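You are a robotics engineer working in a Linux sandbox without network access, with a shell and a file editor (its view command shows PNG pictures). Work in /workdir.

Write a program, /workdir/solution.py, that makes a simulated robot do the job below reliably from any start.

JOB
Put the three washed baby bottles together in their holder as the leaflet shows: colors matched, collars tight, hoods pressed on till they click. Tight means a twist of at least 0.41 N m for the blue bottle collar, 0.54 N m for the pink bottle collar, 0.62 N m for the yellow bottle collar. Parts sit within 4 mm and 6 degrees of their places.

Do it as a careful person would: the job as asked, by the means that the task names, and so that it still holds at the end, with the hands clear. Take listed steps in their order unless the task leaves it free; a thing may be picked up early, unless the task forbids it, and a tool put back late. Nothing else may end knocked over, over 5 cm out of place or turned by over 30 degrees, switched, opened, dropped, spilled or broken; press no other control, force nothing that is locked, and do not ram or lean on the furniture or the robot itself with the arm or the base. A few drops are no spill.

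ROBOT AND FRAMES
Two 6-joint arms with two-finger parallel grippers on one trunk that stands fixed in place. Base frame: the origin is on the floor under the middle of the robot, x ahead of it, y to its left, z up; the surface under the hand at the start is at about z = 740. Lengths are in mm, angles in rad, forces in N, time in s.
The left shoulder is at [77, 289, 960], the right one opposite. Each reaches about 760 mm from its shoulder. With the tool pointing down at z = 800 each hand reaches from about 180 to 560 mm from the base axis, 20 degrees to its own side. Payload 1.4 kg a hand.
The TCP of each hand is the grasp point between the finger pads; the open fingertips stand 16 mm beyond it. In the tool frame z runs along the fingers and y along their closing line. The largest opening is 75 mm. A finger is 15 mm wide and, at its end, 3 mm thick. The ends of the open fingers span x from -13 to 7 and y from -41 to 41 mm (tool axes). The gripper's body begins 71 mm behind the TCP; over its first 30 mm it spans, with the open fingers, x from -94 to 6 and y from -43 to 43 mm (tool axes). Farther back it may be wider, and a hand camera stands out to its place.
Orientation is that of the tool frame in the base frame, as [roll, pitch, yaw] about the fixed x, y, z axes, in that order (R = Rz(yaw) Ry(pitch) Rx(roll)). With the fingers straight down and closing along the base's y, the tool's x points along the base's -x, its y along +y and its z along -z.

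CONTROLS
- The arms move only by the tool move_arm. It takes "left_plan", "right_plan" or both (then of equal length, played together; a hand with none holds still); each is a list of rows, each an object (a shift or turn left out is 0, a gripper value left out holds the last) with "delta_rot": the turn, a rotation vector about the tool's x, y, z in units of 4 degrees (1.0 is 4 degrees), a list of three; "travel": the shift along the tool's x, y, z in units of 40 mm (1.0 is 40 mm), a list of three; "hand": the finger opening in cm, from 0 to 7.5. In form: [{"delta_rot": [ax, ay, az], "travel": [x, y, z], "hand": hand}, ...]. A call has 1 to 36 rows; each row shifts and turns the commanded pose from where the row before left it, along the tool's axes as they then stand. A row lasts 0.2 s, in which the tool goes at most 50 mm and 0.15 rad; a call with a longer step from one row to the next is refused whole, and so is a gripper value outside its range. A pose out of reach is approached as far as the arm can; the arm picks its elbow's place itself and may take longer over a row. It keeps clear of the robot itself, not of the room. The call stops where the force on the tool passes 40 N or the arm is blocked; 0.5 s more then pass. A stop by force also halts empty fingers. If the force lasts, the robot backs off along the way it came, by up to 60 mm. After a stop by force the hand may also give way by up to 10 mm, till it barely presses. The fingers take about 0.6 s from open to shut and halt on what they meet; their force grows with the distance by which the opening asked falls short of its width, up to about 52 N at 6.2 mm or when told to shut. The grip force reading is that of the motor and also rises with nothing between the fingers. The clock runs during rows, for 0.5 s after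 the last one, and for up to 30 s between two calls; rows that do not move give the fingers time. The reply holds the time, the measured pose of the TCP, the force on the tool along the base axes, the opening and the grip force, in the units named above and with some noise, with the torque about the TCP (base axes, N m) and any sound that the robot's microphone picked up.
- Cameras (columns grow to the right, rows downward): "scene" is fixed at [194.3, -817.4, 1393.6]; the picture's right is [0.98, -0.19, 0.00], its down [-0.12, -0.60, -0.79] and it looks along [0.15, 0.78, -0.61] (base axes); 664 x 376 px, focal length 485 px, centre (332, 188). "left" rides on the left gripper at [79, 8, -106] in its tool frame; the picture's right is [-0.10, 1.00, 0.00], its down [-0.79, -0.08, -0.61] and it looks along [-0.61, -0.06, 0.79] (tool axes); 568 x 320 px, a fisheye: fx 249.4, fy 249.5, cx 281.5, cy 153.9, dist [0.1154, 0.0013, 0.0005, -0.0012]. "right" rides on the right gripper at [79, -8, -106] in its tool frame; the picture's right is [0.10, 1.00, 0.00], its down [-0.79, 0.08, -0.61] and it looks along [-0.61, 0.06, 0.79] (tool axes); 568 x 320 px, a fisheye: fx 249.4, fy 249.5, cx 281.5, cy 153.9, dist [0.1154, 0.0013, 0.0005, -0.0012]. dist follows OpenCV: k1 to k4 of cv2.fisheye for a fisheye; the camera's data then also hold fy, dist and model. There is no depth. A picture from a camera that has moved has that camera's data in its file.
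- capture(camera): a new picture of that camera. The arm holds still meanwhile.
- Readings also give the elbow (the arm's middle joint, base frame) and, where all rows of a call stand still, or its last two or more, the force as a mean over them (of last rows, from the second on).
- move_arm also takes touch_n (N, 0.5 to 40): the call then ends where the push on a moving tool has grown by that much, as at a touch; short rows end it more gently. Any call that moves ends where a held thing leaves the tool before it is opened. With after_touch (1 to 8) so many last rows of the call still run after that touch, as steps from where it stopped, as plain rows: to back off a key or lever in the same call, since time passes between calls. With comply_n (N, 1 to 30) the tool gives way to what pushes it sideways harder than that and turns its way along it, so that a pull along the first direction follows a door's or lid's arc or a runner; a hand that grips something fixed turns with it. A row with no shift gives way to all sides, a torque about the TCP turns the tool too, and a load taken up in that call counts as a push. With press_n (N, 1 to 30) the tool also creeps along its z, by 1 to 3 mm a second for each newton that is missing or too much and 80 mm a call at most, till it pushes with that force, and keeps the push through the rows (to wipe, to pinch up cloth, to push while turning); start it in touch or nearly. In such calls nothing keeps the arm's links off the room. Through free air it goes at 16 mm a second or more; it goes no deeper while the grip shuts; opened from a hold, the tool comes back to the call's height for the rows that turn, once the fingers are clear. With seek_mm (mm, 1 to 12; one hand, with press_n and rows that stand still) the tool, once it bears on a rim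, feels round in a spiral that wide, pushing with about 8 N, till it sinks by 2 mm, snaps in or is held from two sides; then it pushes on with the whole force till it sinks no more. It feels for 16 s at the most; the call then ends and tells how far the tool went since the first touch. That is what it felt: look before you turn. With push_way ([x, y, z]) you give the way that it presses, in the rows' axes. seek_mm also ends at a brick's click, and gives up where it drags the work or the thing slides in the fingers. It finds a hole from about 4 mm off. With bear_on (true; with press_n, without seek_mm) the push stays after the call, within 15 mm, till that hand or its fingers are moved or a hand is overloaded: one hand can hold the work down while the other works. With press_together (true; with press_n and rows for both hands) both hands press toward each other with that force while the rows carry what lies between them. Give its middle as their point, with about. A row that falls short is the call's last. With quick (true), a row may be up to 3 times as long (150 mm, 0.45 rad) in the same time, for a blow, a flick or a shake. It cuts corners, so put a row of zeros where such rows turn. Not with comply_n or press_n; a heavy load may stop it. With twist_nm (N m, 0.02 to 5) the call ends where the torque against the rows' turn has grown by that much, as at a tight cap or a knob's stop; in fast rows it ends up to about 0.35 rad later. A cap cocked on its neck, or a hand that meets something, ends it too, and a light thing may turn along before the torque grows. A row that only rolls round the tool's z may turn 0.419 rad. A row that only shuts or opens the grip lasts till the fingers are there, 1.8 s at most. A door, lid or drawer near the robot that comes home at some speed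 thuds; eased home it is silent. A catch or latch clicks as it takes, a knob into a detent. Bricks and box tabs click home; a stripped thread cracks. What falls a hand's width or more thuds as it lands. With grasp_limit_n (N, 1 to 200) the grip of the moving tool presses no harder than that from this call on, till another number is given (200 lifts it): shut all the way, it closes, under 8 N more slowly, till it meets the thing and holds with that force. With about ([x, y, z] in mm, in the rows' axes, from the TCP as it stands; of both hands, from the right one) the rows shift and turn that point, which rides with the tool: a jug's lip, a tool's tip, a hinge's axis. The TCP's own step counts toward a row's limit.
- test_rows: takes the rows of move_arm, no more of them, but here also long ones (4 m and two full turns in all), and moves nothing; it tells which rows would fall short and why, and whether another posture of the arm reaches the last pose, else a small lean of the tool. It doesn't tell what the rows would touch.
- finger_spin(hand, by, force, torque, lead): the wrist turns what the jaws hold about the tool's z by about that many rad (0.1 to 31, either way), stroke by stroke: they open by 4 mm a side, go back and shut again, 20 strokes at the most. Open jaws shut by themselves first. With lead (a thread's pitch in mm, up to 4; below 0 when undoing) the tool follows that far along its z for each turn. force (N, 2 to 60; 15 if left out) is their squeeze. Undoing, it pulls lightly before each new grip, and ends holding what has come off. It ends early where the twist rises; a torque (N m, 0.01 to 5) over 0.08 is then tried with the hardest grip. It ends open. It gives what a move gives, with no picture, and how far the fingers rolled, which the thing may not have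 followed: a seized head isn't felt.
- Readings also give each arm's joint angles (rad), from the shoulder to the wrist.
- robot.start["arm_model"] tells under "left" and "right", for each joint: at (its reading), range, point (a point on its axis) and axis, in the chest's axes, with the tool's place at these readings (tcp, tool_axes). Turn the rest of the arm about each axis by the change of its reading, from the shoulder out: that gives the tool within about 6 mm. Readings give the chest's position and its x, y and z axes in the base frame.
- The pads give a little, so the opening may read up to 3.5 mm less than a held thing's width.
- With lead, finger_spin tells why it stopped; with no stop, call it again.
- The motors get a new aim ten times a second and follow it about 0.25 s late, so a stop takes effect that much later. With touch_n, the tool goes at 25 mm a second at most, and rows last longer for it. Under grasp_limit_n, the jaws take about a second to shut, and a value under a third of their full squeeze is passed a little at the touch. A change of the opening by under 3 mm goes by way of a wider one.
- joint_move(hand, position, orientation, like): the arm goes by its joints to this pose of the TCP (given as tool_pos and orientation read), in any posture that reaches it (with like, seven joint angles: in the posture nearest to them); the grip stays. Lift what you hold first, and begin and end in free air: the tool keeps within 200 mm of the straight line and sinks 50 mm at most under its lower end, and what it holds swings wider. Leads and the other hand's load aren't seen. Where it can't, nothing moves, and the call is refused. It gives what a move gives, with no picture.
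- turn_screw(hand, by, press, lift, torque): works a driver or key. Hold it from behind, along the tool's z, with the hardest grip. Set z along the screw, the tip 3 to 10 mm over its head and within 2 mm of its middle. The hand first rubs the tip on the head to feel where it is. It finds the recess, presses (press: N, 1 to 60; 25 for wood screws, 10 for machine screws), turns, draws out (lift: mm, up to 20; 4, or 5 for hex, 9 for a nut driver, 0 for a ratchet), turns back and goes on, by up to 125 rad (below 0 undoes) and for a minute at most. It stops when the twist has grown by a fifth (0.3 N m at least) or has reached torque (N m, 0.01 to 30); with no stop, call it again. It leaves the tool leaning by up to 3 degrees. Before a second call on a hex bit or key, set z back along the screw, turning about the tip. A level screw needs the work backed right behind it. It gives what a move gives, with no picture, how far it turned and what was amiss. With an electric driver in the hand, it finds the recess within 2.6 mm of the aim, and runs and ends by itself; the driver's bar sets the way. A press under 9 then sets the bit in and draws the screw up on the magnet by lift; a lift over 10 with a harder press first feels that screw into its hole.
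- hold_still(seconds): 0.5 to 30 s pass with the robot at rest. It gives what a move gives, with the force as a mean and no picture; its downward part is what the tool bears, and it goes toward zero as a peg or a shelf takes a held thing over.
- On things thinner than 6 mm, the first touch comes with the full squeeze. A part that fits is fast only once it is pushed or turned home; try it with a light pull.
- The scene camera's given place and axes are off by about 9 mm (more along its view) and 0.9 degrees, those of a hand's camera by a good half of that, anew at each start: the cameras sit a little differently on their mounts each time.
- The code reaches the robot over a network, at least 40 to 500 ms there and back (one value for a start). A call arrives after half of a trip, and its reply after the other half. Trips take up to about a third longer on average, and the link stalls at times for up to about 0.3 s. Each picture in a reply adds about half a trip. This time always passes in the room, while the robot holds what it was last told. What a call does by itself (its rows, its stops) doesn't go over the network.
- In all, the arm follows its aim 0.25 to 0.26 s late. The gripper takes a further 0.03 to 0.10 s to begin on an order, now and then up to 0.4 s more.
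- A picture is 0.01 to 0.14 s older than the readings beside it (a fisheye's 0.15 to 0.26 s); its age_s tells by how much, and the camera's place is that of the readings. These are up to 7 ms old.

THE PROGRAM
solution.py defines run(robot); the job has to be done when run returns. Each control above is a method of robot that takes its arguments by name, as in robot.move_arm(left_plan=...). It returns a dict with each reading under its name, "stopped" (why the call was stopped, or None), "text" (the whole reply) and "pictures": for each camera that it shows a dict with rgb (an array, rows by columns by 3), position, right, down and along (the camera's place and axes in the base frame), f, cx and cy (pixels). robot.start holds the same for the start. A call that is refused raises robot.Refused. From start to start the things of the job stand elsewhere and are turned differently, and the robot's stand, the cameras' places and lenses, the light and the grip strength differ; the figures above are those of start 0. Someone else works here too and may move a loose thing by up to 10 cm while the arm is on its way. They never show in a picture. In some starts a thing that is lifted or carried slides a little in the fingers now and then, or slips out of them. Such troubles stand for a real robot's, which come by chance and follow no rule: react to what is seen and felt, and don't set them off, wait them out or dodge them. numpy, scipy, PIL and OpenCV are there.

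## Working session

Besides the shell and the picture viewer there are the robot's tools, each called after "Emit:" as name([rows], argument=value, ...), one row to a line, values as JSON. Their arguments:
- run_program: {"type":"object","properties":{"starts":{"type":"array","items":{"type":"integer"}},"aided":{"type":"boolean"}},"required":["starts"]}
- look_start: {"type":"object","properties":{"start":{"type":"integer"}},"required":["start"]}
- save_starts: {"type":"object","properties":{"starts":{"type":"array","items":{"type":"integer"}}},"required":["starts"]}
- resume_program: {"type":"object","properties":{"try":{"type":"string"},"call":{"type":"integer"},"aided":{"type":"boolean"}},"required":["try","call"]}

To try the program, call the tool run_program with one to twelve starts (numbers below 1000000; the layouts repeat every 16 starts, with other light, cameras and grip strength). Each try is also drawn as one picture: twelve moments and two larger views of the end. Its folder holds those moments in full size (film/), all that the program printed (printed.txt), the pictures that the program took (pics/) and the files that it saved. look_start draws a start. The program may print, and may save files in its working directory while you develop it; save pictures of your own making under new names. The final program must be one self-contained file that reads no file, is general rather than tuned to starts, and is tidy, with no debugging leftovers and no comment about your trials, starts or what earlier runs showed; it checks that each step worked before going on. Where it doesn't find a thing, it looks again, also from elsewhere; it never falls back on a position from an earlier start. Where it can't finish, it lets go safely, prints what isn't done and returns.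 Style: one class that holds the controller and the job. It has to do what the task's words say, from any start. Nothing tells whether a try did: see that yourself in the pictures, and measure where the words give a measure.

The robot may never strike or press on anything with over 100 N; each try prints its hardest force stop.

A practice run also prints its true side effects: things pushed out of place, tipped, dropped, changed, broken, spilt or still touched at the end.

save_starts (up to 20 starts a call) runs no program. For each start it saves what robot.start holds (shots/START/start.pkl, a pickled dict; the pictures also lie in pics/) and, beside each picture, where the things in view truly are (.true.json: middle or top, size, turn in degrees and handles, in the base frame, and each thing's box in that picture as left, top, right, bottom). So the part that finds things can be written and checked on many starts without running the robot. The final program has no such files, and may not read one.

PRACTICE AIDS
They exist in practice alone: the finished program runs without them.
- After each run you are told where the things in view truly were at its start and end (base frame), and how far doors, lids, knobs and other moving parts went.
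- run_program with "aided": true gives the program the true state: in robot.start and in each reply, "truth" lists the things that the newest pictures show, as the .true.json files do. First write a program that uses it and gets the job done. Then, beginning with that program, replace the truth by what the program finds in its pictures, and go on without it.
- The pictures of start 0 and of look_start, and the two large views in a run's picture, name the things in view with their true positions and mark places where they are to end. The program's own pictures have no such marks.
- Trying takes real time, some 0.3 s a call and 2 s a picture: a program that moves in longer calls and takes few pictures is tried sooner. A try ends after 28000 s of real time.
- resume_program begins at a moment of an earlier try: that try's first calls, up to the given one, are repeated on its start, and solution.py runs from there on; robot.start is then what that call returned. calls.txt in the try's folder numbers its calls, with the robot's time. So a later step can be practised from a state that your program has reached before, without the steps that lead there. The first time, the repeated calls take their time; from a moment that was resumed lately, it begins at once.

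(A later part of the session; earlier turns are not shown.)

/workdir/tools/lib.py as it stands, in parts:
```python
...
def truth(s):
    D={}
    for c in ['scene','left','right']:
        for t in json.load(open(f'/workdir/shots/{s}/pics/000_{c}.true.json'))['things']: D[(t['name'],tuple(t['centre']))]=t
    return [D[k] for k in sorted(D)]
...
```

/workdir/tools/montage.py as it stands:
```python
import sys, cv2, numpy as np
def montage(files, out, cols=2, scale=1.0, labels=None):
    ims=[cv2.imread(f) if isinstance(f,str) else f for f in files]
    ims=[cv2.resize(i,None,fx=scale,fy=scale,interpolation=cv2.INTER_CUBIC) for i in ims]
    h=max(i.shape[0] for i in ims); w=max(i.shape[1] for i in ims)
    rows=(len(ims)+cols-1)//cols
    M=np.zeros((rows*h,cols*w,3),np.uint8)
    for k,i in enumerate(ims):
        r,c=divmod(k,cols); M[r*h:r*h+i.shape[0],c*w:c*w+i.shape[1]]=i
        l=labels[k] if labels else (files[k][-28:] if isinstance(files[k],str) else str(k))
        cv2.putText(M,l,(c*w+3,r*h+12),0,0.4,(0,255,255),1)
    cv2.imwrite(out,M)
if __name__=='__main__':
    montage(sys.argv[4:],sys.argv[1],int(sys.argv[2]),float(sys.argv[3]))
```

```bash
cd /workdir; cat solution.py; cat tools/fit.py; cat tools/ba.py; cat tools/shots.py; ls runs
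```

```text
import sys; sys.path.insert(0,'/workdir/tools')
from lib import *
def run(robot):
    b=CalBot(robot,0); h='right'; Z=[{'travel':[0,0,0]}]
    way=lambda:list(b.cmd[h][:3,:3].T@[0,0,-1])
    try:
        c=[503,-183]; t=.5
        G=down([*c,811],b.az(h,c),t); b.to(h,G,step=20,fine=3); b.hand(h,0); b.say(h,'shut')
        r=b.call('move_arm',right_plan=Z*8,press_n=25,push_way=way()); b.say(h,'press')
        r=b.call('move_arm',right_plan=Z*3); b.say(h,'after')
        b.cmd[h]=pose(b.r,h)
        r=b.go(h,spin(b.cmd[h],c,-.5),turn=.05,press_n=25,push_way=way()); b.say(h,'press turn');tr(b,'yellow baby','holder')
        r=b.go(h,spin(b.cmd[h],c,.5),turn=.05); b.say(h,'turn back');tr(b,'yellow baby','holder')
        b.hand(h,65); b.say(h,'open'); b.go(h,up(b.cmd[h],90)); b.say(h,'up'); print(b.cmd[h][:3,3],b.r['right_tool_pos'])
        def pick(p,z,w,name,yaw=0,lift=90):
            G=down([*p,z],b.az(h,p)+yaw,t); b.hand(h,w); b.to(h,up(b.true(h),930-b.true(h)[2,3]),up(G,930-z),up(G,30),fine=2); b.shot(h,name)
            b.to(h,G,step=10,fine=3); b.say(h,name); b.shot(h,name); b.hand(h,0); b.say(h,'shut'); b.shot(h,name)
            b.to(h,up(G,lift),step=15); b.say(h,'lift'); b.shot(h,'held '+name); tr(b,name)
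        def put(z,hover,w,name):
            G=down([*c,z],b.az(h,c),t); b.to(h,up(b.true(h),z+hover+20-b.true(h)[2,3]),up(G,hover+20),up(G,hover),fine=3); b.shot(h,'hover '+name); tr(b,name)
            b.to(h,up(G,8),step=10,fine=3); b.shot(h,'near '+name); tr(b,name)
            for k in range(4): b.go(h,up(b.cmd[h],-4),step=2); b.say(h,'down')
            b.shot(h,'down '+name); tr(b,name)
            if w: b.hand(h,w); b.say(h,'open'); b.go(h,up(b.cmd[h],50),step=15); b.shot(h,'left '+name); tr(b,name,'yellow baby')
        pick([370,-307],834,40,'vent'); put(834+39,75,35,'vent')
        pick([363,-389],762,50,'nipple',yaw=0); put(762+114,30,45,'nipple')
        pick([317,-15],760,70,'yellow bottle collar'); put(760+98,65,0,'yellow bottle collar')
    finally: b.save()
import sys; sys.path.insert(0,'/workdir/tools')
from lib import *
from scipy.ndimage import map_coordinates, gaussian_filter1d
PROF={
 'collar':[(20,0),(24.2,0),(24.2,13),(21,13),(21,20),(14,20),(14,18),(20,18)],
 'hood':[(0,0),(23.5,0),(24,22),(23,36),(16,44),(8,47.3),(0,48)],
 'bottle':[(0,0),(26,0),(26,78),(23,85),(17,93),(17,105),(15,105),(15,93),(0,93)],
 'vent':[(0,0),(3.5,0),(3.5,63),(17,63),(17,65.5),(9,65.5),(9,75),(0,75)],
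 'nipple':[(0,0),(17,0),(17,2.5),(13.5,2.5),(13,12),(11,18),(4.5,24),(4.5,27),(5.3,32),(4,37),(0,37)],
 'cup':[(0,0),(31,0),(31,36),(27.5,36),(27.5,4),(0,4)],
}
RINGS={'bottle':[(26.05,55),(26.05,70)]}
def outline(prof,eye,rings=(),step=3.,crease=True):
    """edge points of a solid of revolution seen from eye (its own frame): points, tangents, outward normals, profile index, kind"""
    V=np.array(prof,float); D=np.roll(V,-1,0)-V; L=np.linalg.norm(D,axis=1); N=np.c_[D[:,1],-D[:,0]]/L[:,None]
    rho=np.hypot(*eye[:2]); pc=np.arctan2(eye[1],eye[0]); out=[]
    for k,(r,z) in enumerate(V):
        if r>0:
            n=int(2*np.pi*r/step)+4; a=(np.arange(n)+.5)*2*np.pi/n
            f=[N[j,0]*(rho*np.cos(a)-r)+N[j,1]*(eye[2]-z)>0 for j in(k-1,k)]
            convex=D[k-1,0]*D[k,1]-D[k-1,1]*D[k,0]>0
            sil=(f[0]^f[1])&convex; cr=f[0]&f[1]&(N[k-1]@N[k]<.6)&crease; m=N[k-1]+N[k]
            out+=[(r,z,x,0,0,*m,k,0,int(c)) for x,s,c in zip(a,sil,cr) if s or c]
        if abs(N[k,0])>1e-6 and r+V[(k+1)%len(V),0]>0 and N[k,0]>0:
            c=(N[k,0]*r+N[k,1]*(z-eye[2]))/(N[k,0]*rho)
            if abs(c)<1:
                n=int(L[k]/step*np.sqrt(1-c*c)+.7)
                out+=[(*(V[k]+D[k]*t),s*np.arccos(c),*D[k]/L[k],*N[k],k,t,0) for t in (np.arange(n)+.5)/max(n,1) for s in(1,-1)]
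    for j,(r,z) in enumerate(rings):
        out+=[(r,z,x,0,0,0,1,-1-j,0,2) for x in np.arange(-1.5,1.51,step/r) if rho*np.cos(x)>r*1.6]
    o=np.array(out); c,s=np.cos(o[:,2]+pc),np.sin(o[:,2]+pc); lift=lambda r,z:np.c_[r*c,r*s,z]
    P=lift(o[:,0],o[:,1]); t=lift(o[:,3],o[:,4]); circ=(o[:,3]==0)&(o[:,4]==0); t[circ]=np.c_[-s,c,0*s][circ]
    ok=~hidden(prof,P+.35*unit(lift(o[:,5],o[:,6])),eye)
    return P[ok],t[ok],lift(o[:,5],o[:,6])[ok],o[ok,7].astype(int),o[ok,8],o[ok,9].astype(int),np.c_[c,s][ok]
_lut={}
def hidden(prof,P,eye):
    key=tuple(map(tuple,prof))
    if key not in _lut:
        m=np.zeros((480,160),np.uint8); cv2.fillPoly(m,[np.int32(np.array(prof)*4*16+[0,64])],1,8,4); _lut[key]=m
    X=P[:,None]+unit(eye-P)[:,None]*np.r_[1:10:1.,10:110:2.5][:,None]
    return _lut[key][np.clip(np.rint(X[...,2]*4+4).astype(int),0,479),np.minimum(np.rint(np.hypot(X[...,0],X[...,1])*4).astype(int),159)].any(1)
def prep(p):
    if 'im' not in p: p['im']=np.sqrt(p['rgb'].astype(np.float32)/255)
    return p['im']
def edges(p,uv,n,w):
    s=np.arange(-w-2,w+2.1,.5); t=np.c_[-n[:,1],n[:,0]]
    G=(uv[:,None]+n[:,None]*s[:,None]); im=prep(p)
    v=sum(cv2.remap(im,*np.moveaxis((G+k*t[:,None]).astype(np.float32),-1,0),cv2.INTER_LINEAR,borderMode=cv2.BORDER_REPLICATE) for k in(-1,0,1))/3
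    g=gaussian_filter1d(v,1.2,axis=1,order=1)*2; l=g.mean(2,keepdims=True); g=np.sqrt(l[...,0]**2+6*((g-l)**2).sum(2))
    pk=np.zeros_like(g); pk[:,4:-4]=g[:,4:-4]*(g[:,4:-4]>=g[:,3:-5])*(g[:,4:-4]>g[:,5:-3])
    i=np.clip((np.sqrt(pk)*np.exp(-.5*(s/w)**2)).argmax(1),1,len(s)-2); a=np.arange(len(i)); y0,y1,y2=g[a,i-1],g[a,i],g[a,i+1]
    return s[i]+.25*(y0-y2)/np.minimum(y0-2*y1+y2,-1e-6),pk[a,i]
def measure(p,C,kind,pos,w,prof=None,rings=None,mask=None,crease=False):
    prof=PROF[kind] if prof is None else prof
    P,t,m,k,fr,ty,cs=outline(prof,C[:3,3]-pos,RINGS.get(kind,()) if rings is None else rings,crease=crease); P=P+pos
    uv=project(p,C,P); d=unit(project(p,C,P+.1*t)-uv); n=np.c_[d[:,1],-d[:,0]]
    n*=np.sign(((project(p,C,P+.1*m)-uv)*n).sum(1))[:,None]
    ok=(uv>4).all(1)&(uv<[563,315]).all(1)&((P-C[:3,3])@C[:3,2]>20)
    if mask is not None: ok[ok]=mask[uv[ok,1].astype(int),uv[ok,0].astype(int)]>0
    if ok.sum()<8: return None
    P,uv,n=P[ok],uv[ok],n[ok]; r,g=edges(p,uv,n,w)
    Jp=np.stack([((project(p,C,P+.1*e)-uv)*n).sum(1)*10 for e in np.eye(3)],1)
    return dict(r=r,g=g,J=Jp,uv=uv,n=n,k=k[ok],fr=fr[ok],ty=ty[ok],cs=cs[ok],P=P)
def fitpos(views,kind,pos,sig=(20,20,20),ws=(8,6,4,3,2,2),**kw):
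    p0=np.array(pos,float); pos=p0.copy()
    for w in ws:
        M=[m for p,C,mask in views for m in [measure(p,C,kind,pos,w,mask=mask,**kw)] if m]
        if not M: return pos,0,0
        r,g,Jp=[np.concatenate([m[a] for m in M]) for a in('r','g','J')]; d=np.zeros(3); S=np.diag(1/np.square(sig))
        for it in range(5):
            W=np.minimum(g/.02,1)/(1+((r-Jp@d)/(w/4))**2)
            d=np.linalg.solve(Jp.T@(Jp*W[:,None])+S,Jp.T@(r*W)+S@(p0-pos))
        pos+=d
    return pos,len(r),np.mean((abs(r-Jp@d)<.7)&(g>.01))
def things(no):
    out=[]
    for t in truth(no):
        k=[k for k in('collar','hood','baby','vent','nipple','holder') if k in t['name']][0]; p=np.array([*t['centre'][:2],t['foot_top_z'][0]])
        if k=='holder':
            a=np.radians(t['yaw']); out+=[('cup',p+j*88*np.array([np.cos(a),np.sin(a),0]),'cup') for j in(-1,0,1)]
        else: out.append(('bottle' if k=='baby' else k,p,t['name']))
    return out
import sys; sys.path.insert(0,'/workdir/tools')
from lib import *
import scipy.sparse as sp, scipy.sparse.linalg as spl
def feats(p,mask):
    g=cv2.cvtColor(p['rgb'],cv2.COLOR_RGB2GRAY)
    k,d=cv2.SIFT_create(1500,3,0.02,10,1.6,enable_precise_upscale=True).detectAndCompute(g,mask)
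    d=np.sqrt(d/d.sum(1,keepdims=True))
    return np.array([x.pt for x in k]),d.astype(np.float32)
def gmask(shots):
    g=np.array([cv2.cvtColor(p['rgb'],cv2.COLOR_RGB2GRAY) for p in shots])
    m=(np.percentile(g,85,axis=0)<85).astype(np.uint8)
    return (1-cv2.dilate(m,np.ones((11,11))))*255
def tracks(S):
    M={h:gmask([p for p in S if p['cam']==h]) for h in set(p['cam'] for p in S)}
    F=[feats(p,M[p['cam']]) for p in S]; C=[campose(p) for p in S]; R=[rays(p,f[0]) for p,f in zip(S,F)]
    off=np.cumsum([0]+[len(f[0]) for f in F]); par=list(range(off[-1])); mem={}
    def find(a):
        while par[a]!=a: par[a]=par[par[a]]; a=par[a]
        return a
    E=[]
    for i in range(len(S)):
        for j in range(i):
            sim=F[i][1]@F[j][1].T
            a=sim.argmax(1); s2=np.partition(sim,-2,axis=1)[:,-2:]; d=np.sqrt(np.maximum(2-2*s2,0))
            ii=np.nonzero((d[:,1]<.75*d[:,0])&(sim.argmax(0)[a]==np.arange(len(a))))[0]; jj=a[ii]
            if len(ii)<15: continue
            u=R[i][ii]@C[i][:3,:3].T; v=R[j][jj]@C[j][:3,:3].T; t=C[i][:3,3]-C[j][:3,3]
            if np.linalg.norm(t)>50:
                ok=abs((unit(np.cross(u,t))*v).sum(1))<.13; ii=ii[ok]; jj=jj[ok]
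            ok=(R[i][ii,2]>.35)&(R[j][jj,2]>.35); ii=ii[ok]; jj=jj[ok]
            if len(ii)<15: continue
            _,m=cv2.findEssentialMat(R[i][ii,:2]/R[i][ii,2:],R[j][jj,:2]/R[j][jj,2:],np.eye(3),cv2.RANSAC,.999,.004)
            if m is None or m.sum()<15: continue
            m=m.ravel()>0
            E+=[(d[x,1],off[i]+x,off[j]+y,i,j) for x,y in zip(ii[m],jj[m])]
    for _,a,b,i,j in sorted(E):
        ra,rb=find(a),find(b)
        if ra==rb: continue
        ma=mem.get(ra,{i:a}); mb=mem.get(rb,{j:b})
        if set(ma)&set(mb): continue
        par[ra]=rb; mb.update(ma); mem[rb]=mb; mem.pop(ra,None)
    ci=[];pi=[];ry=[];uv=[];n=0
    for m in mem.values():
        if len(m)<4: continue
        cs=np.array([C[i][:3,3] for i in m])
        if np.ptp(cs,axis=0).max()<60: continue
        for i,a in m.items(): ci.append(i); pi.append(n); ry.append(R[i][a-off[i]]); uv.append(F[i][0][a-off[i]])
        n+=1
    return np.array(ci),np.array(pi),np.array(ry),np.array(uv)
def skew(v):
    z=np.zeros(len(v)); return np.stack([z,-v[:,2],v[:,1],v[:,2],z,-v[:,0],-v[:,1],v[:,0],z],1).reshape(-1,3,3)
def triang(C,ci,pi,ry):
    d=np.einsum('nij,nj->ni',C[ci,:3,:3],ry); A=np.eye(3)-d[:,:,None]*d[:,None]
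    H=np.zeros((pi.max()+1,3,3)); g=np.zeros((pi.max()+1,3)); np.add.at(H,pi,A); np.add.at(g,pi,np.einsum('nij,nj->ni',A,C[ci,:3,3]))
    return np.linalg.solve(H+1e-6*np.eye(3),g[...,None])[...,0]
def ba(C0,ci,pi,ry):
    C=C0.copy(); X=triang(C,ci,pi,ry); n=len(C); m=len(X)
    e1=unit(np.cross(ry,[0,1,0])); B=np.stack([e1,np.cross(ry,e1)],1)*250
    for it,sc in enumerate([20,20,10,10,5,5,3,2,2,1,1,.7,.7,.5,.5,.5,.5,.5]):
        if it in(3,6): X=triang(C,ci,pi,ry)
        R=C[ci,:3,:3]; Y=np.einsum('nji,nj->ni',R,X[pi]-C[ci,:3,3]); d=np.linalg.norm(Y,axis=1); u=Y/d[:,None]
        r=np.einsum('nij,nj->ni',B,u); e=np.linalg.norm(r,axis=1); w=np.sqrt(1/(1+(e/sc)**2))*((u*ry).sum(1)>0)*(d>60)
        G=B@(np.eye(3)-u[:,:,None]*u[:,None])/d[:,None,None]*w[:,None,None]
        Jx=G@R.transpose(0,2,1); Jc=np.concatenate([-Jx,G@skew(Y)],2); N=len(ci)
        rows=np.arange(2*N).reshape(N,2,1)
        A=sp.csr_matrix((Jc.ravel(),(np.broadcast_to(rows,Jc.shape).ravel(),np.broadcast_to(ci[:,None,None]*6+np.arange(6),Jc.shape).ravel())),(2*N,6*n))
        P=sp.csr_matrix((Jx.ravel(),(np.broadcast_to(rows,Jx.shape).ravel(),np.broadcast_to(pi[:,None,None]*3+np.arange(3),Jx.shape).ravel())),(2*N,3*m))
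        V=np.zeros((m,3,3)); np.add.at(V,pi,Jx.transpose(0,2,1)@Jx); Vi=sp.block_diag(inv(V+1e-5*np.eye(3)),format='csr')
        rr=(r*w[:,None]).ravel(); W=A.T@P
        pw=np.tile([1/30]*3+[1/.2]*3,n)**2
        pr=np.concatenate([np.r_[c[:3,3]-c0[:3,3],lg(c0[:3,:3].T@c[:3,:3])] for c,c0 in zip(C,C0)])
        H=(A.T@A-W@Vi@W.T).toarray()+np.diag(pw); g=A.T@rr-W@(Vi@(P.T@rr))+pw*pr
        dc=-np.linalg.solve(H,g); X=X-(Vi@(P.T@rr+W.T@dc)).reshape(-1,3)
        for k,x in enumerate(dc.reshape(-1,6)): C[k,:3,3]+=x[:3]; C[k,:3,:3]=C[k,:3,:3]@rv(x[3:])
    print('obs',len(e),'pts',m,'median',np.median(e),'inl',(e<1.5).mean())
    return C,X,e
if __name__=='__main__':
    d=sys.argv[1]; D=pickle.load(open(d+'/log.pkl','rb'))
    S=[p for p in D['shots'] if p['cam']!='scene' and p['tag']!='hand']
    ci,pi,ry,uv=tracks(S); C0=np.array([campose(p) for p in S])
    C,X,e=ba(C0,ci,pi,ry)
    print(np.bincount(ci,e<1.5).astype(int))
    pickle.dump(dict(S=S,C=C,X=X,e=e,ci=ci,pi=pi,ry=ry,uv=uv,start=D['start']),open(d+'/ba.pkl','wb'))
import sys; sys.path.insert(0,'/workdir/tools')
from lib import *
from montage import montage
D=pickle.load(open(sys.argv[1]+'/log.pkl','rb')); cols=int(sys.argv[2]); sc=float(sys.argv[3])
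S=D['shots']; I=eval(sys.argv[4]) if len(sys.argv)>4 else range(len(S))
crop=eval(sys.argv[5]) if len(sys.argv)>5 else None
f=lambda p:(p['rgb'] if crop is None or p['cam']=='scene' else p['rgb'][crop[1]:crop[3],crop[0]:crop[2]])[...,::-1] if p['cam']=='scene' else (p['rgb'] if crop is None else p['rgb'][crop[1]:crop[3],crop[0]:crop[2]])[::-1,::-1,::-1]
montage([np.ascontiguousarray(f(S[i])) for i in I],'view/a.png',cols,sc,['%d %s'%(i,S[i]['tag']) for i in I])
print([(i,p['cam'][0]+':'+p['tag']) for i,p in enumerate(S)])
002_start1
003_start0
004_start0
004_start5
005_start0
006_start0
007_start0
008_start0
```

View /workdir/start0/pics/000_scene.png

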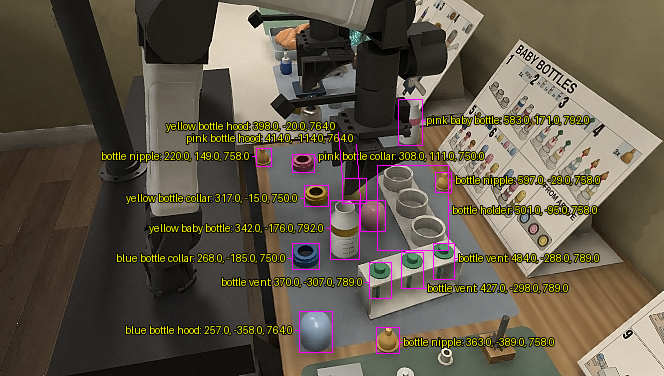

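```bash
cd /workdir; python -c "
import sys; sys.path.insert(0,'tools')
from lib import *
for s in range(16):
    print('---',s)
    print('; '.join('%s %s'%(t['name'].replace('bottle ','').replace(' bottle',''),[int(x) for x in t['centre'][:2]])+(' yaw %d'%t['yaw'] if 'holder' in t['name'] else '') for t in truth(s)))
print(truth(0)[0])
st=pickle.load(open('shots/0/start.pkl','rb'))
print(st.keys()); print(st['arm_model']); print(st['text'])
"; cat runs/008_start0/printed.txt | cut -c1-260 | head -90
```

```text
--- 0
blue baby [439, 88]; blue collar [268, -185]; blue hood [257, -358]; holder [501, -95] yaw -89; nipple [220, 149]; nipple [363, -389]; nipple [597, -29]; vent [370, -307]; vent [427, -298]; vent [484, -288]; pink baby [583, 171]; pink collar [308, 111]; pink hood [414, -114]; yellow baby [342, -176]; yellow collar [317, -15]; yellow hood [398, -20]
--- 1
blue baby [545, 322]; blue collar [343, 43]; blue hood [419, 80]; holder [515, 48] yaw -92; nipple [360, -122]; nipple [409, 174]; nipple [607, 107]; vent [502, -133]; vent [560, -140]; vent [617, -146]; pink baby [630, 205]; pink collar [324, 201]; pink hood [384, -49]; yellow baby [418, 267]; yellow collar [321, 114]; yellow hood [352, -209]
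--- 2
blue baby [468, -162]; blue collar [381, -161]; blue hood [473, -374]; holder [627, -174] yaw -90; nipple [398, -424]; nipple [420, 114]; nipple [649, 17]; vent [572, -414]; vent [629, -408]; vent [687, -402]; pink baby [618, 102]; pink collar [469, -42]; pink hood [467, -282]; yellow baby [462, 41]; yellow collar [375, -77]; yellow hood [395, -260]
--- 3
blue baby [401, 215]; blue collar [383, -25]; blue hood [305, -332]; holder [468, -93] yaw -92; nipple [243, 82]; nipple [269, 13]; nipple [589, -65]; vent [418, -342]; vent [472, -320]; vent [526, -298]; pink baby [552, 96]; pink collar [335, 117]; pink hood [366, -161]; yellow baby [458, 118]; yellow collar [289, -54]; yellow hood [276, -205]
--- 4
blue baby [570, 129]; blue collar [315, 43]; blue hood [282, -54]; holder [462, 209] yaw -98; nipple [243, 92]; nipple [252, 233]; nipple [297, 337]; vent [398, -108]; vent [456, -105]; vent [514, -101]; pink baby [641, 351]; pink collar [355, 160]; pink hood [425, 22]; yellow baby [358, 251]; yellow collar [269, 163]; yellow hood [572, 16]
--- 5
blue baby [399, 276]; blue collar [396, -26]; blue hood [372, -238]; holder [557, -4] yaw -85; nipple [277, -12]; nipple [455, 62]; nipple [534, 178]; vent [470, -251]; vent [528, -250]; vent [586, -248]; pink baby [634, 256]; pink collar [441, 152]; pink hood [426, -101]; yellow baby [507, 260]; yellow collar [364, 186]; yellow hood [284, -137]
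--- 6
blue baby [486, 132]; blue collar [364, -122]; blue hood [589, -185]; holder [612, 44] yaw -85; nipple [326, -48]; nipple [478, -9]; nipple [751, 194]; vent [508, -312]; vent [566, -313]; vent [624, -315]; pink baby [529, 218]; pink collar [361, 112]; pink hood [507, -173]; yellow baby [357, 218]; yellow collar [374, 40]; yellow hood [484, -90]
--- 7
blue baby [399, 317]; blue collar [259, -18]; blue hood [351, -225]; holder [503, -38] yaw 99; nipple [364, -62]; nipple [408, 59]; nipple [499, 249]; vent [440, -250]; vent [498, -252]; vent [556, -255]; pink baby [493, 180]; pink collar [261, 163]; pink hood [390, -142]; yellow baby [366, 141]; yellow collar [321, 56]; yellow hood [269, -141]
--- 8
blue baby [633, 95]; blue collar [380, -92]; blue hood [361, -313]; holder [600, -86] yaw -90; nipple [438, -266]; nipple [509, 67]; nipple [680, -27]; vent [533, -363]; vent [591, -363]; vent [649, -362]; pink baby [400, 166]; pink collar [432, 69]; pink hood [493, -149]; yellow baby [557, 176]; yellow collar [364, -6]; yellow hood [481, -43]
--- 9
blue baby [720, 320]; blue collar [363, 21]; blue hood [382, -122]; holder [558, 81] yaw -56; nipple [352, -42]; nipple [405, 183]; nipple [468, -216]; vent [531, -200]; vent [589, -204]; vent [647, -208]; pink baby [640, 261]; pink collar [423, 315]; pink hood [485, -107]; yellow baby [536, 274]; yellow collar [409, 97]; yellow hood [390, -212]
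--- 10
blue baby [523, 243]; blue collar [347, -49]; blue hood [377, -205]; holder [536, -20] yaw -86; nipple [406, 105]; nipple [446, 39]; nipple [627, -42]; vent [498, -235]; vent [554, -221]; vent [611, -207]; pink baby [609, 211]; pink collar [331, 112]; pink hood [414, -91]; yellow baby [398, 198]; yellow collar [350, 21]; yellow hood [286, -131]
--- 11
blue baby [468, 224]; blue collar [304, -18]; blue hood [436, -227]; holder [588, 72] yaw -100; nipple [307, 155]; nipple [397, -86]; nipple [462, 104]; vent [517, -144]; vent [574, -155]; vent [631, -165]; pink baby [610, 274]; pink collar [359, 225]; pink hood [439, 21]; yellow baby [378, 317]; yellow collar [365, 88]; yellow hood [316, -178]
--- 12
blue baby [429, 149]; blue collar [391, -91]; blue hood [410, -274]; holder [530, -72] yaw -89; nipple [256, -30]; nipple [300, -220]; nipple [623, 56]; vent [497, -285]; vent [554, -295]; vent [611, -306]; pink baby [593, 186]; pink collar [434, 60]; pink hood [409, -181]; yellow baby [340, 219]; yellow collar [306, 50]; yellow hood [513, 132]
--- 13
blue baby [457, 243]; blue collar [282, 46]; blue hood [346, -199]; holder [514, 50] yaw -89; nipple [249, 173]; nipple [420, 157]; nipple [634, 324]; vent [434, -213]; vent [492, -208]; vent [550, -203]; pink baby [549, 235]; pink collar [375, 292]; pink hood [393, -48]; yellow baby [260, 290]; yellow collar [316, 126]; yellow hood [414, 55]
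--- 14
blue baby [437, 157]; blue collar [331, -6]; blue hood [331, -233]; holder [550, 14] yaw -90; nipple [313, 252]; nipple [392, -159]; nipple [634, 108]; vent [466, -190]; vent [518, -216]; vent [569, -242]; pink baby [565, 211]; pink collar [351, 165]; pink hood [450, -5]; yellow baby [414, 257]; yellow collar [347, 82]; yellow hood [307, -133]
--- 15
blue baby [470, 79]; blue collar [358, -17]; blue hood [399, -205]; holder [625, 20] yaw -80; nipple [427, 276]; nipple [454, -6]; nipple [493, 270]; vent [481, -169]; vent [539, -172]; vent [597, -174]; pink baby [596, 221]; pink collar [429, 191]; pink hood [481, -81]; yellow baby [513, 201]; yellow collar [356, 107]; yellow hood [351, -116]
{'name': 'blue baby bottle', 'centre': [439.0, 88.0, 792.0], 'size': [52.0, 52.0, 105.0], 'yaw': -38.0, 'tilt': 0, 'foot_top_z': [740.0, 845.0], 'box': [441, 136, 499, 200]}
dict_keys(['stopped', 'text', 'time_s', 'left_tool_pos', 'left_orientation', 'left_contact_force', 'left_moment', 'left_gripper_width', 'left_finger_force', 'left_joint angles', 'left_elbow', 'right_tool_pos', 'right_orientation', 'right_contact_force', 'right_moment', 'right_gripper_width', 'right_finger_force', 'right_joint angles', 'right_elbow', 'chest position', 'chest axes', 'pictures', 'arm_model'])
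{'left': {'at': [0.5613, 0.31015, 0.0, 1.54671, 1.2781, 1.57987, 0.56095], 'range': [[-2.58309, 3.01942], [-1.53589, 2.05949], [0.0, 0.0], [0.03491, 3.05433], [-1.53589, 1.53589], [0.03491, 3.10669], [-2.05949, 2.05949]], 'point': [[60.0, 300.0, -40.9], [76.9, 289.3, 0.0], [76.9, 289.3, 0.0], [145.1, 246.4, 251.4], [358.4, 112.3, 239.8], [392.3, 91.0, 166.1], [359.2, 112.2, 130.5]], 'axis': [[0.0, 0.0, -1.0], [0.5324, 0.8465, 0.0], [0.0, 0.0, 0.0], [0.5324, 0.8465, 0.0], [0.5324, 0.8465, 0.0], [0.8465, -0.5323, 0.0066], [-0.0104, -0.0041, 0.9999]], 'slides': [False, False, False, False, False, False, False], 'tcp': [316.6, 112.8, -0.9], 'tool_axes': [[-0.9999, 0.0004, -0.0104], [0.0004, 1.0, 0.0041], [0.0104, 0.0041, -0.9999]]}, 'right': {'at': [0.23422, 0.1686, 0.0, 1.72386, 1.24058, 1.56259, 0.23422], 'range': [[-2.58309, 3.01942], [-1.53589, 2.05949], [0.0, 0.0], [0.03491, 3.05433], [-1.53589, 1.53589], [0.03491, 3.10669], [-2.05949, 2.05949]], 'point': [[60.0, -300.0, -40.9], [79.4, -295.3, 0.0], [79.4, -295.3, 0.0], [122.5, -285.1, 260.3], [367.1, -226.7, 239.7], [406.1, -217.4, 166.1], [367.9, -226.2, 130.5]], 'axis': [[0.0, 0.0, 1.0], [-0.2322, 0.9727, 0.0], [0.0, 0.0, 0.0], [-0.2322, 0.9727, 0.0], [-0.2322, 0.9727, 0.0], [-0.9726, -0.2322, -0.0087], [0.0066, 0.01, -0.9999]], 'slides': [False, False, False, False, False, False, False], 'tcp': [324.8, -224.9, -0.8], 'tool_axes': [[-1.0, -0.0001, -0.0066], [-0.0001, 1.0, 0.01], [0.0066, 0.01, -0.9999]]}}
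time_s: 0.0
left_tool_pos: [316.6, 113.0, 959.2]
left_orientation: [3.138, 0.01, 3.142]
left_contact_force: [0.3, 0.4, 0.3]
left_moment: [-0.05, -0.01, 0.02]
left_gripper_width: 75.1
left_finger_force: 0.0
left_joint angles: [0.562, 0.311, 0.0, 1.546, 1.278, 1.58, 0.56]
left_elbow: [145.0, 246.1, 1211.1]
right_tool_pos: [325.1, -225.1, 959.1]
right_orientation: [3.131, 0.007, 3.141]
right_contact_force: [0.3, -0.7, -0.2]
right_moment: [0.02, 0.0, -0.03]
right_gripper_width: 75.1
right_finger_force: 0.2
right_joint angles: [0.234, 0.169, 0.0, 1.724, 1.241, 1.562, 0.234]
right_elbow: [123.2, -284.9, 1219.8]
chest position: [0.0, -0.1, 960.1]
chest axes: [[1.0, 0.0, 0.0], [0.0, 1.0, 0.0], [0.0, 0.0, 1.0]]
shut           #6 [ 501.8 -183.6  809.4] F [-1.0, -0.9, 2.3] M [-0.01, 0.07, -0.06] w 50.7 51.7 []
press          #7 [ 502.5 -183.4  805.8] F [-9.3, -2.7, 22.4] M [-0.22, 0.62, -0.08] w 50.7 51.9 []
after          #8 [ 502.7 -183.3  805.8] F [-9.7, -3.0, 21.3] M [-0.24, 0.57, -0.08] w 50.7 52.0 []
press turn     #9 [ 503.1 -181.1  805.5] F [-15.0, -5.3, 25.2] M [0.3, 0.36, 0.42] w 50.7 51.8 []
      true: bottle holder [502.0, -94.0, 758.0] yaw -89.0 tilt 0 [740.0, 776.0] {}
      true: yellow baby bottle [504.0, -180.0, 799.0] yaw -28.0 tilt 1 [745.0, 852.0] {}
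turn back      #11 [ 505.3 -183.4  804.7] F [-11.5, -0.7, 28.4] M [-0.2, 0.33, -0.67] w 50.7 51.9 []
      true: bottle holder [503.0, -94.0, 758.0] yaw -88.0 tilt 0 [740.0, 776.0] {}
      true: yellow baby bottle [507.0, -183.0, 798.0] yaw -6.0 tilt 1 [745.0, 851.0] {}
open           #13 [ 510.6 -180.5  788.2] F [2.1, 0.7, -0.2] M [-0.05, 0.0, -0.07] w 64.6 0.0 ['stops so far: 1, the hardest at 40 N', 'stopped in row 1 (right hand): the force on the tool passed its limit at 40 N (the readings are from after the stop); the co
up             #14 [ 505.  -182.   866.2] F [-3.0, -0.3, -2.4] M [-0.03, -0.12, -0.05] w 64.6 0.0 ['stops so far: 1, the hardest at 40 N']
[ 501.1 -178.9  901.4] [504.4, -179.2, 872.1]
vent           #23 [ 363.9 -305.8  829.2] F [1.1, -0.5, -0.8] M [0.04, -0.08, -0.12] w 39.8 0.1 ['stops so far: 1, the hardest at 40 N']
shut           #25 [ 361.1 -306.5  829.2] F [1.9, -0.4, 0.4] M [-0.05, -0.07, -0.09] w 0.0 39.9 ['stops so far: 1, the hardest at 40 N']
lift           #27 [ 370.6 -304.8  894.8] F [1.5, -1.6, -3.5] M [0.02, -0.06, 0.06] w 0.0 40.5 ['stops so far: 1, the hardest at 40 N']
      true: bottle vent [326.0, -294.0, 789.0] yaw -105.0 tilt 0 [752.0, 827.0] {}
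      true: bottle vent [383.0, -290.0, 789.0] yaw -74.0 tilt 0 [752.0, 827.0] {}
      true: bottle vent [441.0, -287.0, 789.0] yaw -97.0 tilt 0 [752.0, 827.0] {}
      true: bottle vent [326.0, -294.0, 789.0] yaw -105.0 tilt 0 [752.0, 827.0] {}
      true: bottle vent [383.0, -290.0, 789.0] yaw -74.0 tilt 0 [752.0, 827.0] {}
      true: bottle vent [441.0, -287.0, 789.0] yaw -97.0 tilt 0 [752.0, 827.0] {}
      true: bottle vent [326.0, -294.0, 789.0] yaw -105.0 tilt 0 [752.0, 827.0] {}
      true: bottle vent [383.0, -290.0, 789.0] yaw -74.0 tilt 0 [752.0, 827.0] {}
      true: bottle vent [441.0, -287.0, 789.0] yaw -97.0 tilt 0 [752.0, 827.0] {}
down           #42 [ 503.2 -183.4  880.9] F [5.0, 1.2, -0.1] M [-0.06, 0.08, -0.03] w 0.0 39.7 ['stops so far: 1, the hardest at 40 N']
down           #43 [ 503.7 -183.3  878.9] F [3.5, 0.8, -0.4] M [-0.05, 0.05, -0.06] w 0.0 39.9 ['stops so far: 1, the hardest at 40 N']
down           #44 [ 504.  -183.   876.8] F [2.1, -0.1, 0.7] M [-0.03, 0.06, -0.07] w 0.0 40.1 ['stops so far: 1, the hardest at 40 N']
down           #45 [ 505.5 -182.6  876.6] F [1.9, 0.6, 2.3] M [-0.04, 0.07, -0.06] w 0.0 40.4 ['stops so far: 1, the hardest at 40 N']
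      true: bottle vent [326.0, -294.0, 789.0] yaw -105.0 tilt 0 [752.0, 827.0] {}
      true: bottle vent [383.0, -290.0, 789.0] yaw -74.0 tilt 0 [752.0, 827.0] {}
      true: bottle vent [441.0, -287.0, 789.0] yaw -97.0 tilt 0 [752.0, 827.0] {}
open           #48 [ 505.3 -182.8  876.1] F [2.9, 0.3, 0.2] M [-0.05, 0.05, -0.02] w 35.0 0.1 ['stops so far: 1, the hardest at 40 N']
      true: bottle vent [326.0, -294.0, 789.0] yaw -105.0 tilt 0 [752.0, 827.0] {}
      true: bottle vent [383.0, -290.0, 789.0] yaw -74.0 tilt 0 [752.0, 827.0] {}
      true: yellow baby bottle [506.0, -183.0, 798.0] yaw -6.0 tilt 0 [746.0, 851.0] {}
      true: bottle vent [441.0, -287.0, 789.0] yaw -97.0 tilt 0 [752.0, 827.0] {}
nipple         #60 [ 358.3 -386.3  755. ] F [2.4, -0.5, -3.0] M [-0.06, -0.14, -0.06] w 50.0 0.0 ['stops so far: 1, the hardest at 40 N']
shut           #62 [ 358.  -385.9  758.7] F [-2.2, 0.1, 2.3] M [-0.01, 0.0, -0.05] w 26.2 51.9 ['stops so far: 1, the hardest at 40 N']
lift           #64 [ 363.6 -385.7  822.8] F [-0.3, -0.4, -2.9] M [-0.02, -0.08, 0.04] w 26.2 51.9 ['stops so far: 1, the hardest at 40 N']
      true: bottle nipple [220.0, 149.0, 758.0] yaw 20.0 tilt 0 [740.0, 777.0] {}
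      true: bottle nipple [597.0, -29.0, 758.0] yaw 174.0 tilt 0 [740.0, 777.0] {}
      true: bottle nipple [372.0, -388.0, 823.0] yaw 122.0 tilt 3 [804.0, 843.0] {}
      true: bottle nipple [220.0, 149.0, 758.0] yaw 20.0 tilt 0 [740.0, 777.0] {}
      true: bottle nipple [597.0, -29.0, 758.0] yaw 174.0 tilt 0 [740.0, 777.0] {}
      true: bottle nipple [513.0, -179.0, 904.0] yaw 154.0 tilt 2 [885.0, 923.0] {}
      true: bottle nipple [220.0, 149.0, 758.0] yaw 20.0 tilt 0 [740.0, 777.0] {}
      true: bottle nipple [597.0, -29.0, 758.0] yaw 174.0 tilt 0 [740.0, 777.0] {}
      true: bottle nipple [511.0, -180.0, 882.0] yaw 154.0 tilt 2 [862.0, 901.0] {}
down           #79 [ 504.  -183.3  882.7] F [3.3, 0.8, 0.2] M [-0.06, 0.09, -0.07] w 26.2 51.8 ['stops so far: 1, the hardest at 40 N']
down           #80 [ 503.7 -183.1  881.1] F [2.7, 1.1, 0.3] M [-0.03, 0.04, -0.01] w 26.2 51.4 ['stops so far: 1, the hardest at 40 N']
down           #81 [ 504.1 -183.4  878.6] F [1.9, 1.3, 0.8] M [-0.03, 0.07, -0.05] w 26.2 51.4 ['stops so far: 1, the hardest at 40 N']
down           #82 [ 505.  -183.   877.3] F [2.6, 0.3, 1.1] M [-0.03, 0.06, -0.06] w 26.2 51.7 ['stops so far: 1, the hardest at 40 N']
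      true: bottle nipple [220.0, 149.0, 758.0] yaw 20.0 tilt 0 [740.0, 777.0] {}
      true: bottle nipple [597.0, -29.0, 758.0] yaw 174.0 tilt 0 [740.0, 777.0] {}
      true: bottle nipple [513.0, -179.0, 877.0] yaw 154.0 tilt 3 [858.0, 897.0] {}
open           #85 [ 504.9 -183.   877.2] F [1.1, 1.0, 0.0] M [-0.02, 0.05, -0.01] w 45.2 0.1 ['stops so far: 1, the hardest at 40 N']
      true: bottle nipple [220.0, 149.0, 758.0] yaw 20.0 tilt 0 [740.0, 777.0] {}
      true: bottle nipple [597.0, -29.0, 758.0] yaw 174.0 tilt 0 [740.0, 777.0] {}
      true: yellow baby bottle [506.0, -183.0, 798.0] yaw -6.0 tilt 0 [746.0, 851.0] {}
      true: bottle nipple [514.0, -179.0, 869.0] yaw 154.0 tilt 0 [851.0, 888.0] {}
yellow bottle collar #97 [320.5 -12.6 755.6] F [-0.7, 0.4, 7.9] M [-0.26, 0.06, -0.11] w 70.0 0.1 ['stops so far: 1, the hardest at 40 N']
shut           #99 [320.7 -12.5 755.7] F [-0.8, 0.2, 6.9] M [-0.14, 0.12, -0.06] w 47.9 51.8 ['stops so far: 1, the hardest at 40 N']
lift           #101 [323.7 -10.7 819.7] F [0.5, 1.2, -2.8] M [0.13, -0.03, 0.02] w 47.9 51.9 ['stops so far: 1, the hardest at 40 N']
      true: yellow bottle collar [320.0, -13.0, 813.0] yaw -86.0 tilt 1 [802.0, 823.0] {}
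      true: yellow bottle collar [499.0, -184.0, 913.0] yaw -119.0 tilt 2 [902.0, 924.0] {}
      true: yellow bottle collar [509.0, -181.0, 863.0] yaw -119.0 tilt 2 [851.0, 874.0] {}
down           #116 [ 512.5 -181.2  867.1] F [0.8, 0.7, 5.2] M [0.03, 0.03, -0.08] w 47.9 52.1 ['stops so far: 1, the hardest at 40 N']
down           #117 [ 512.3 -181.2  866.6] F [0.3, 0.5, 7.7] M [0.06, 0.03, -0.06] w 47.9 51.6 ['stops so far: 1, the hardest at 40 N']
down           #118 [ 513.3 -180.8  866.4] F [1.9, 0.8, 9.0] M [0.02, 0.08, -0.07] w 47.9 51.7 ['stops so far: 1, the hardest at 40 N']
down           #119 [ 513.4 -180.5  866.2] F [1.3, 0.0, 11.9] M [0.0, 0.16, -0.08] w 47.9 52.0 ['stops so far: 1, the hardest at 40 N']
      true: yellow bottle collar [511.0, -180.0, 862.0] yaw -119.0 tilt 3 [851.0, 874.0] {}
```

```bash
cd /workdir; grep -n "stopped in row" runs/008_start0/printed.txt | cut -c1-900; python - <<'E'
import sys; sys.path.insert(0,'tools')
from lib import *
D=pickle.load(open('runs/008_start0/log.pkl','rb'))
for i in (6,8): print(D['log'][i][2]['text']); print()
E
tail -30 runs/008_start0/printed.txt | cut -c1-400; ls runs/008_start0 runs/005_start0; cat runs/008_start0/calls.txt | sed -n 48,70p | cut -c1-200; python tools/shots.py runs/005_start0 3 1
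```

```text
10:open           #13 [ 510.6 -180.5  788.2] F [2.1, 0.7, -0.2] M [-0.05, 0.0, -0.07] w 64.6 0.0 ['stops so far: 1, the hardest at 40 N', 'stopped in row 1 (right hand): the force on the tool passed its limit at 40 N (the readings are from after the stop); the commanded pose is now the measured one']
time_s: 74.3
left_tool_pos: [282.8, 417.9, 1000.4]
left_orientation: [-3.135, 0.009, -2.749]
left_contact_force: [-1.6, -1.0, -0.2]
left_mean force: [-1.71, -0.96, -0.9]
left_moment: [-0.01, -0.04, -0.02]
left_gripper_width: 75.1
left_finger_force: 0.1
left_joint angles: [-0.478, 0.086, 0.0, 1.655, 1.395, 1.562, -0.086]
left_elbow: [98.0, 319.9, 1222.9]
right_tool_pos: [500.9, -179.0, 811.4]
right_orientation: [3.107, 0.537, -2.917]
right_contact_force: [-9.3, -2.7, 22.4]
right_mean force: [-5.79, -2.03, 15.74]
right_moment: [-0.22, 0.62, -0.08]
right_gripper_width: 50.7
right_finger_force: 51.9
right_joint angles: [0.258, 0.572, 0.0, 1.834, 0.197, 1.553, 0.03]
right_elbow: [217.9, -258.0, 1182.0]
right joints allow a turn about the tool's z of: [2.094, -2.094]
chest position: [-0.5, -0.0, 960.1]
chest axes: [[1.0, 0.0, 0.0006], [0.0, 1.0, -0.0001], [-0.0006, 0.0001, 1.0]]

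time_s: 78.6
left_tool_pos: [282.8, 418.0, 1000.4]
left_orientation: [-3.135, 0.009, -2.749]
left_contact_force: [-0.8, -1.0, -0.9]
left_moment: [0.01, -0.04, 0.0]
left_gripper_width: 75.1
left_finger_force: 0.2
left_joint angles: [-0.478, 0.086, 0.0, 1.655, 1.395, 1.562, -0.086]
left_elbow: [98.0, 319.9, 1222.9]
right_tool_pos: [501.6, -176.5, 810.2]
right_orientation: [3.115, 0.537, 2.93]
right_contact_force: [-15.0, -5.3, 25.2]
right_moment: [0.3, 0.36, 0.42]
right_gripper_width: 50.7
right_finger_force: 51.8
right_joint angles: [0.316, 0.599, 0.0, 1.789, 0.267, 1.808, 0.461]
right_elbow: [220.0, -247.1, 1178.0]
right joints allow a turn about the tool's z of: [1.571, -2.618]
chest position: [-0.7, 0.1, 960.0]
chest axes: [[1.0, 0.0, 0.0007], [0.0, 1.0, -0.0001], [-0.0007, 0.0001, 1.0]]

      true: bottle nipple [372.0, -388.0, 823.0] yaw 122.0 tilt 3 [804.0, 843.0] {}
      true: bottle nipple [220.0, 149.0, 758.0] yaw 20.0 tilt 0 [740.0, 777.0] {}
      true: bottle nipple [597.0, -29.0, 758.0] yaw 174.0 tilt 0 [740.0, 777.0] {}
      true: bottle nipple [513.0, -179.0, 904.0] yaw 154.0 tilt 2 [885.0, 923.0] {}
      true: bottle nipple [220.0, 149.0, 758.0] yaw 20.0 tilt 0 [740.0, 777.0] {}
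      true: bottle nipple [597.0, -29.0, 758.0] yaw 174.0 tilt 0 [740.0, 777.0] {}
      true: bottle nipple [511.0, -180.0, 882.0] yaw 154.0 tilt 2 [862.0, 901.0] {}
down           #79 [ 504.  -183.3  882.7] F [3.3, 0.8, 0.2] M [-0.06, 0.09, -0.07] w 26.2 51.8 ['stops so far: 1, the hardest at 40 N']
down           #80 [ 503.7 -183.1  881.1] F [2.7, 1.1, 0.3] M [-0.03, 0.04, -0.01] w 26.2 51.4 ['stops so far: 1, the hardest at 40 N']
down           #81 [ 504.1 -183.4  878.6] F [1.9, 1.3, 0.8] M [-0.03, 0.07, -0.05] w 26.2 51.4 ['stops so far: 1, the hardest at 40 N']
down           #82 [ 505.  -183.   877.3] F [2.6, 0.3, 1.1] M [-0.03, 0.06, -0.06] w 26.2 51.7 ['stops so far: 1, the hardest at 40 N']
      true: bottle nipple [220.0, 149.0, 758.0] yaw 20.0 tilt 0 [740.0, 777.0] {}
      true: bottle nipple [597.0, -29.0, 758.0] yaw 174.0 tilt 0 [740.0, 777.0] {}
      true: bottle nipple [513.0, -179.0, 877.0] yaw 154.0 tilt 3 [858.0, 897.0] {}
open           #85 [ 504.9 -183.   877.2] F [1.1, 1.0, 0.0] M [-0.02, 0.05, -0.01] w 45.2 0.1 ['stops so far: 1, the hardest at 40 N']
      true: bottle nipple [220.0, 149.0, 758.0] yaw 20.0 tilt 0 [740.0, 777.0] {}
      true: bottle nipple [597.0, -29.0, 758.0] yaw 174.0 tilt 0 [740.0, 777.0] {}
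      true: yellow baby bottle [506.0, -183.0, 798.0] yaw -6.0 tilt 0 [746.0, 851.0] {}
      true: bottle nipple [514.0, -179.0, 869.0] yaw 154.0 tilt 0 [851.0, 888.0] {}
yellow bottle collar #97 [320.5 -12.6 755.6] F [-0.7, 0.4, 7.9] M [-0.26, 0.06, -0.11] w 70.0 0.1 ['stops so far: 1, the hardest at 40 N']
shut           #99 [320.7 -12.5 755.7] F [-0.8, 0.2, 6.9] M [-0.14, 0.12, -0.06] w 47.9 51.8 ['stops so far: 1, the hardest at 40 N']
lift           #101 [323.7 -10.7 819.7] F [0.5, 1.2, -2.8] M [0.13, -0.03, 0.02] w 47.9 51.9 ['stops so far: 1, the hardest at 40 N']
      true: yellow bottle collar [320.0, -13.0, 813.0] yaw -86.0 tilt 1 [802.0, 823.0] {}
      true: yellow bottle collar [499.0, -184.0, 913.0] yaw -119.0 tilt 2 [902.0, 924.0] {}
      true: yellow bottle collar [509.0, -181.0, 863.0] yaw -119.0 tilt 2 [851.0, 874.0] {}
down           #116 [ 512.5 -181.2  867.1] F [0.8, 0.7, 5.2] M [0.03, 0.03, -0.08] w 47.9 52.1 ['stops so far: 1, the hardest at 40 N']
down           #117 [ 512.3 -181.2  866.6] F [0.3, 0.5, 7.7] M [0.06, 0.03, -0.06] w 47.9 51.6 ['stops so far: 1, the hardest at 40 N']
down           #118 [ 513.3 -180.8  866.4] F [1.9, 0.8, 9.0] M [0.02, 0.08, -0.07] w 47.9 51.7 ['stops so far: 1, the hardest at 40 N']
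down           #119 [ 513.4 -180.5  866.2] F [1.3, 0.0, 11.9] M [0.0, 0.16, -0.08] w 47.9 52.0 ['stops so far: 1, the hardest at 40 N']
      true: yellow bottle collar [511.0, -180.0, 862.0] yaw -119.0 tilt 3 [851.0, 874.0] {}
runs/005_start0:
calls.txt
film
film.png
log.pkl
pics
printed.txt
solution.py

runs/008_start0:
calls.txt
film
film.png
log.pkl
pics
printed.txt
solution.py
48 61.0 s capture
49 62.7 s move_arm
50 64.2 s move_arm
51 65.7 s move_arm
52 67.3 s move_arm
53 68.4 s move_arm
54 69.4 s move_arm
55 70.5 s move_arm
56 72.0 s move_arm
57 74.3 s move_arm
58 75.5 s move_arm
59 78.6 s move_arm
60 78.8 s capture
61 81.9 s move_arm
62 82.1 s capture
63 83.1 s move_arm
64 84.5 s move_arm
65 85.6 s move_arm
66 88.1 s move_arm
67 89.1 s move_arm
68 90.2 s move_arm
69 90.3 s capture
70 92.5 s move_arm
[(0, 'r:collar'), (1, 'r:collar'), (2, 'r:collar'), (3, 'r:collar'), (4, 'r:hood'), (5, 'r:hood'), (6, 'r:hood'), (7, 'r:hood'), (8, 'r:bottle'), (9, 'r:bottle'), (10, 'r:bottle'), (11, 'r:bottle'), (12, 'r:vent'), (13, 'r:vent'), (14, 'r:vent'), (15, 'r:vent'), (16, 'r:holder'), (17, 'r:holder'), (18, 'r:holder'), (19, 'r:nipple'), (20, 'r:nipple'), (21, 'r:nipple'), (22, 'r:nipple'), (23, 'r:nipple'), (24, 'r:nipple')]
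```

```bash
cd /workdir; python tools/shots.py runs/005_start0 3 1 "[0,2,4,8,9,12,13,14,16,17,18,21]"
```

```text
[(0, 'r:collar'), (1, 'r:collar'), (2, 'r:collar'), (3, 'r:collar'), (4, 'r:hood'), (5, 'r:hood'), (6, 'r:hood'), (7, 'r:hood'), (8, 'r:bottle'), (9, 'r:bottle'), (10, 'r:bottle'), (11, 'r:bottle'), (12, 'r:vent'), (13, 'r:vent'), (14, 'r:vent'), (15, 'r:vent'), (16, 'r:holder'), (17, 'r:holder'), (18, 'r:holder'), (19, 'r:nipple'), (20, 'r:nipple'), (21, 'r:nipple'), (22, 'r:nipple'), (23, 'r:nipple'), (24, 'r:nipple')]
```

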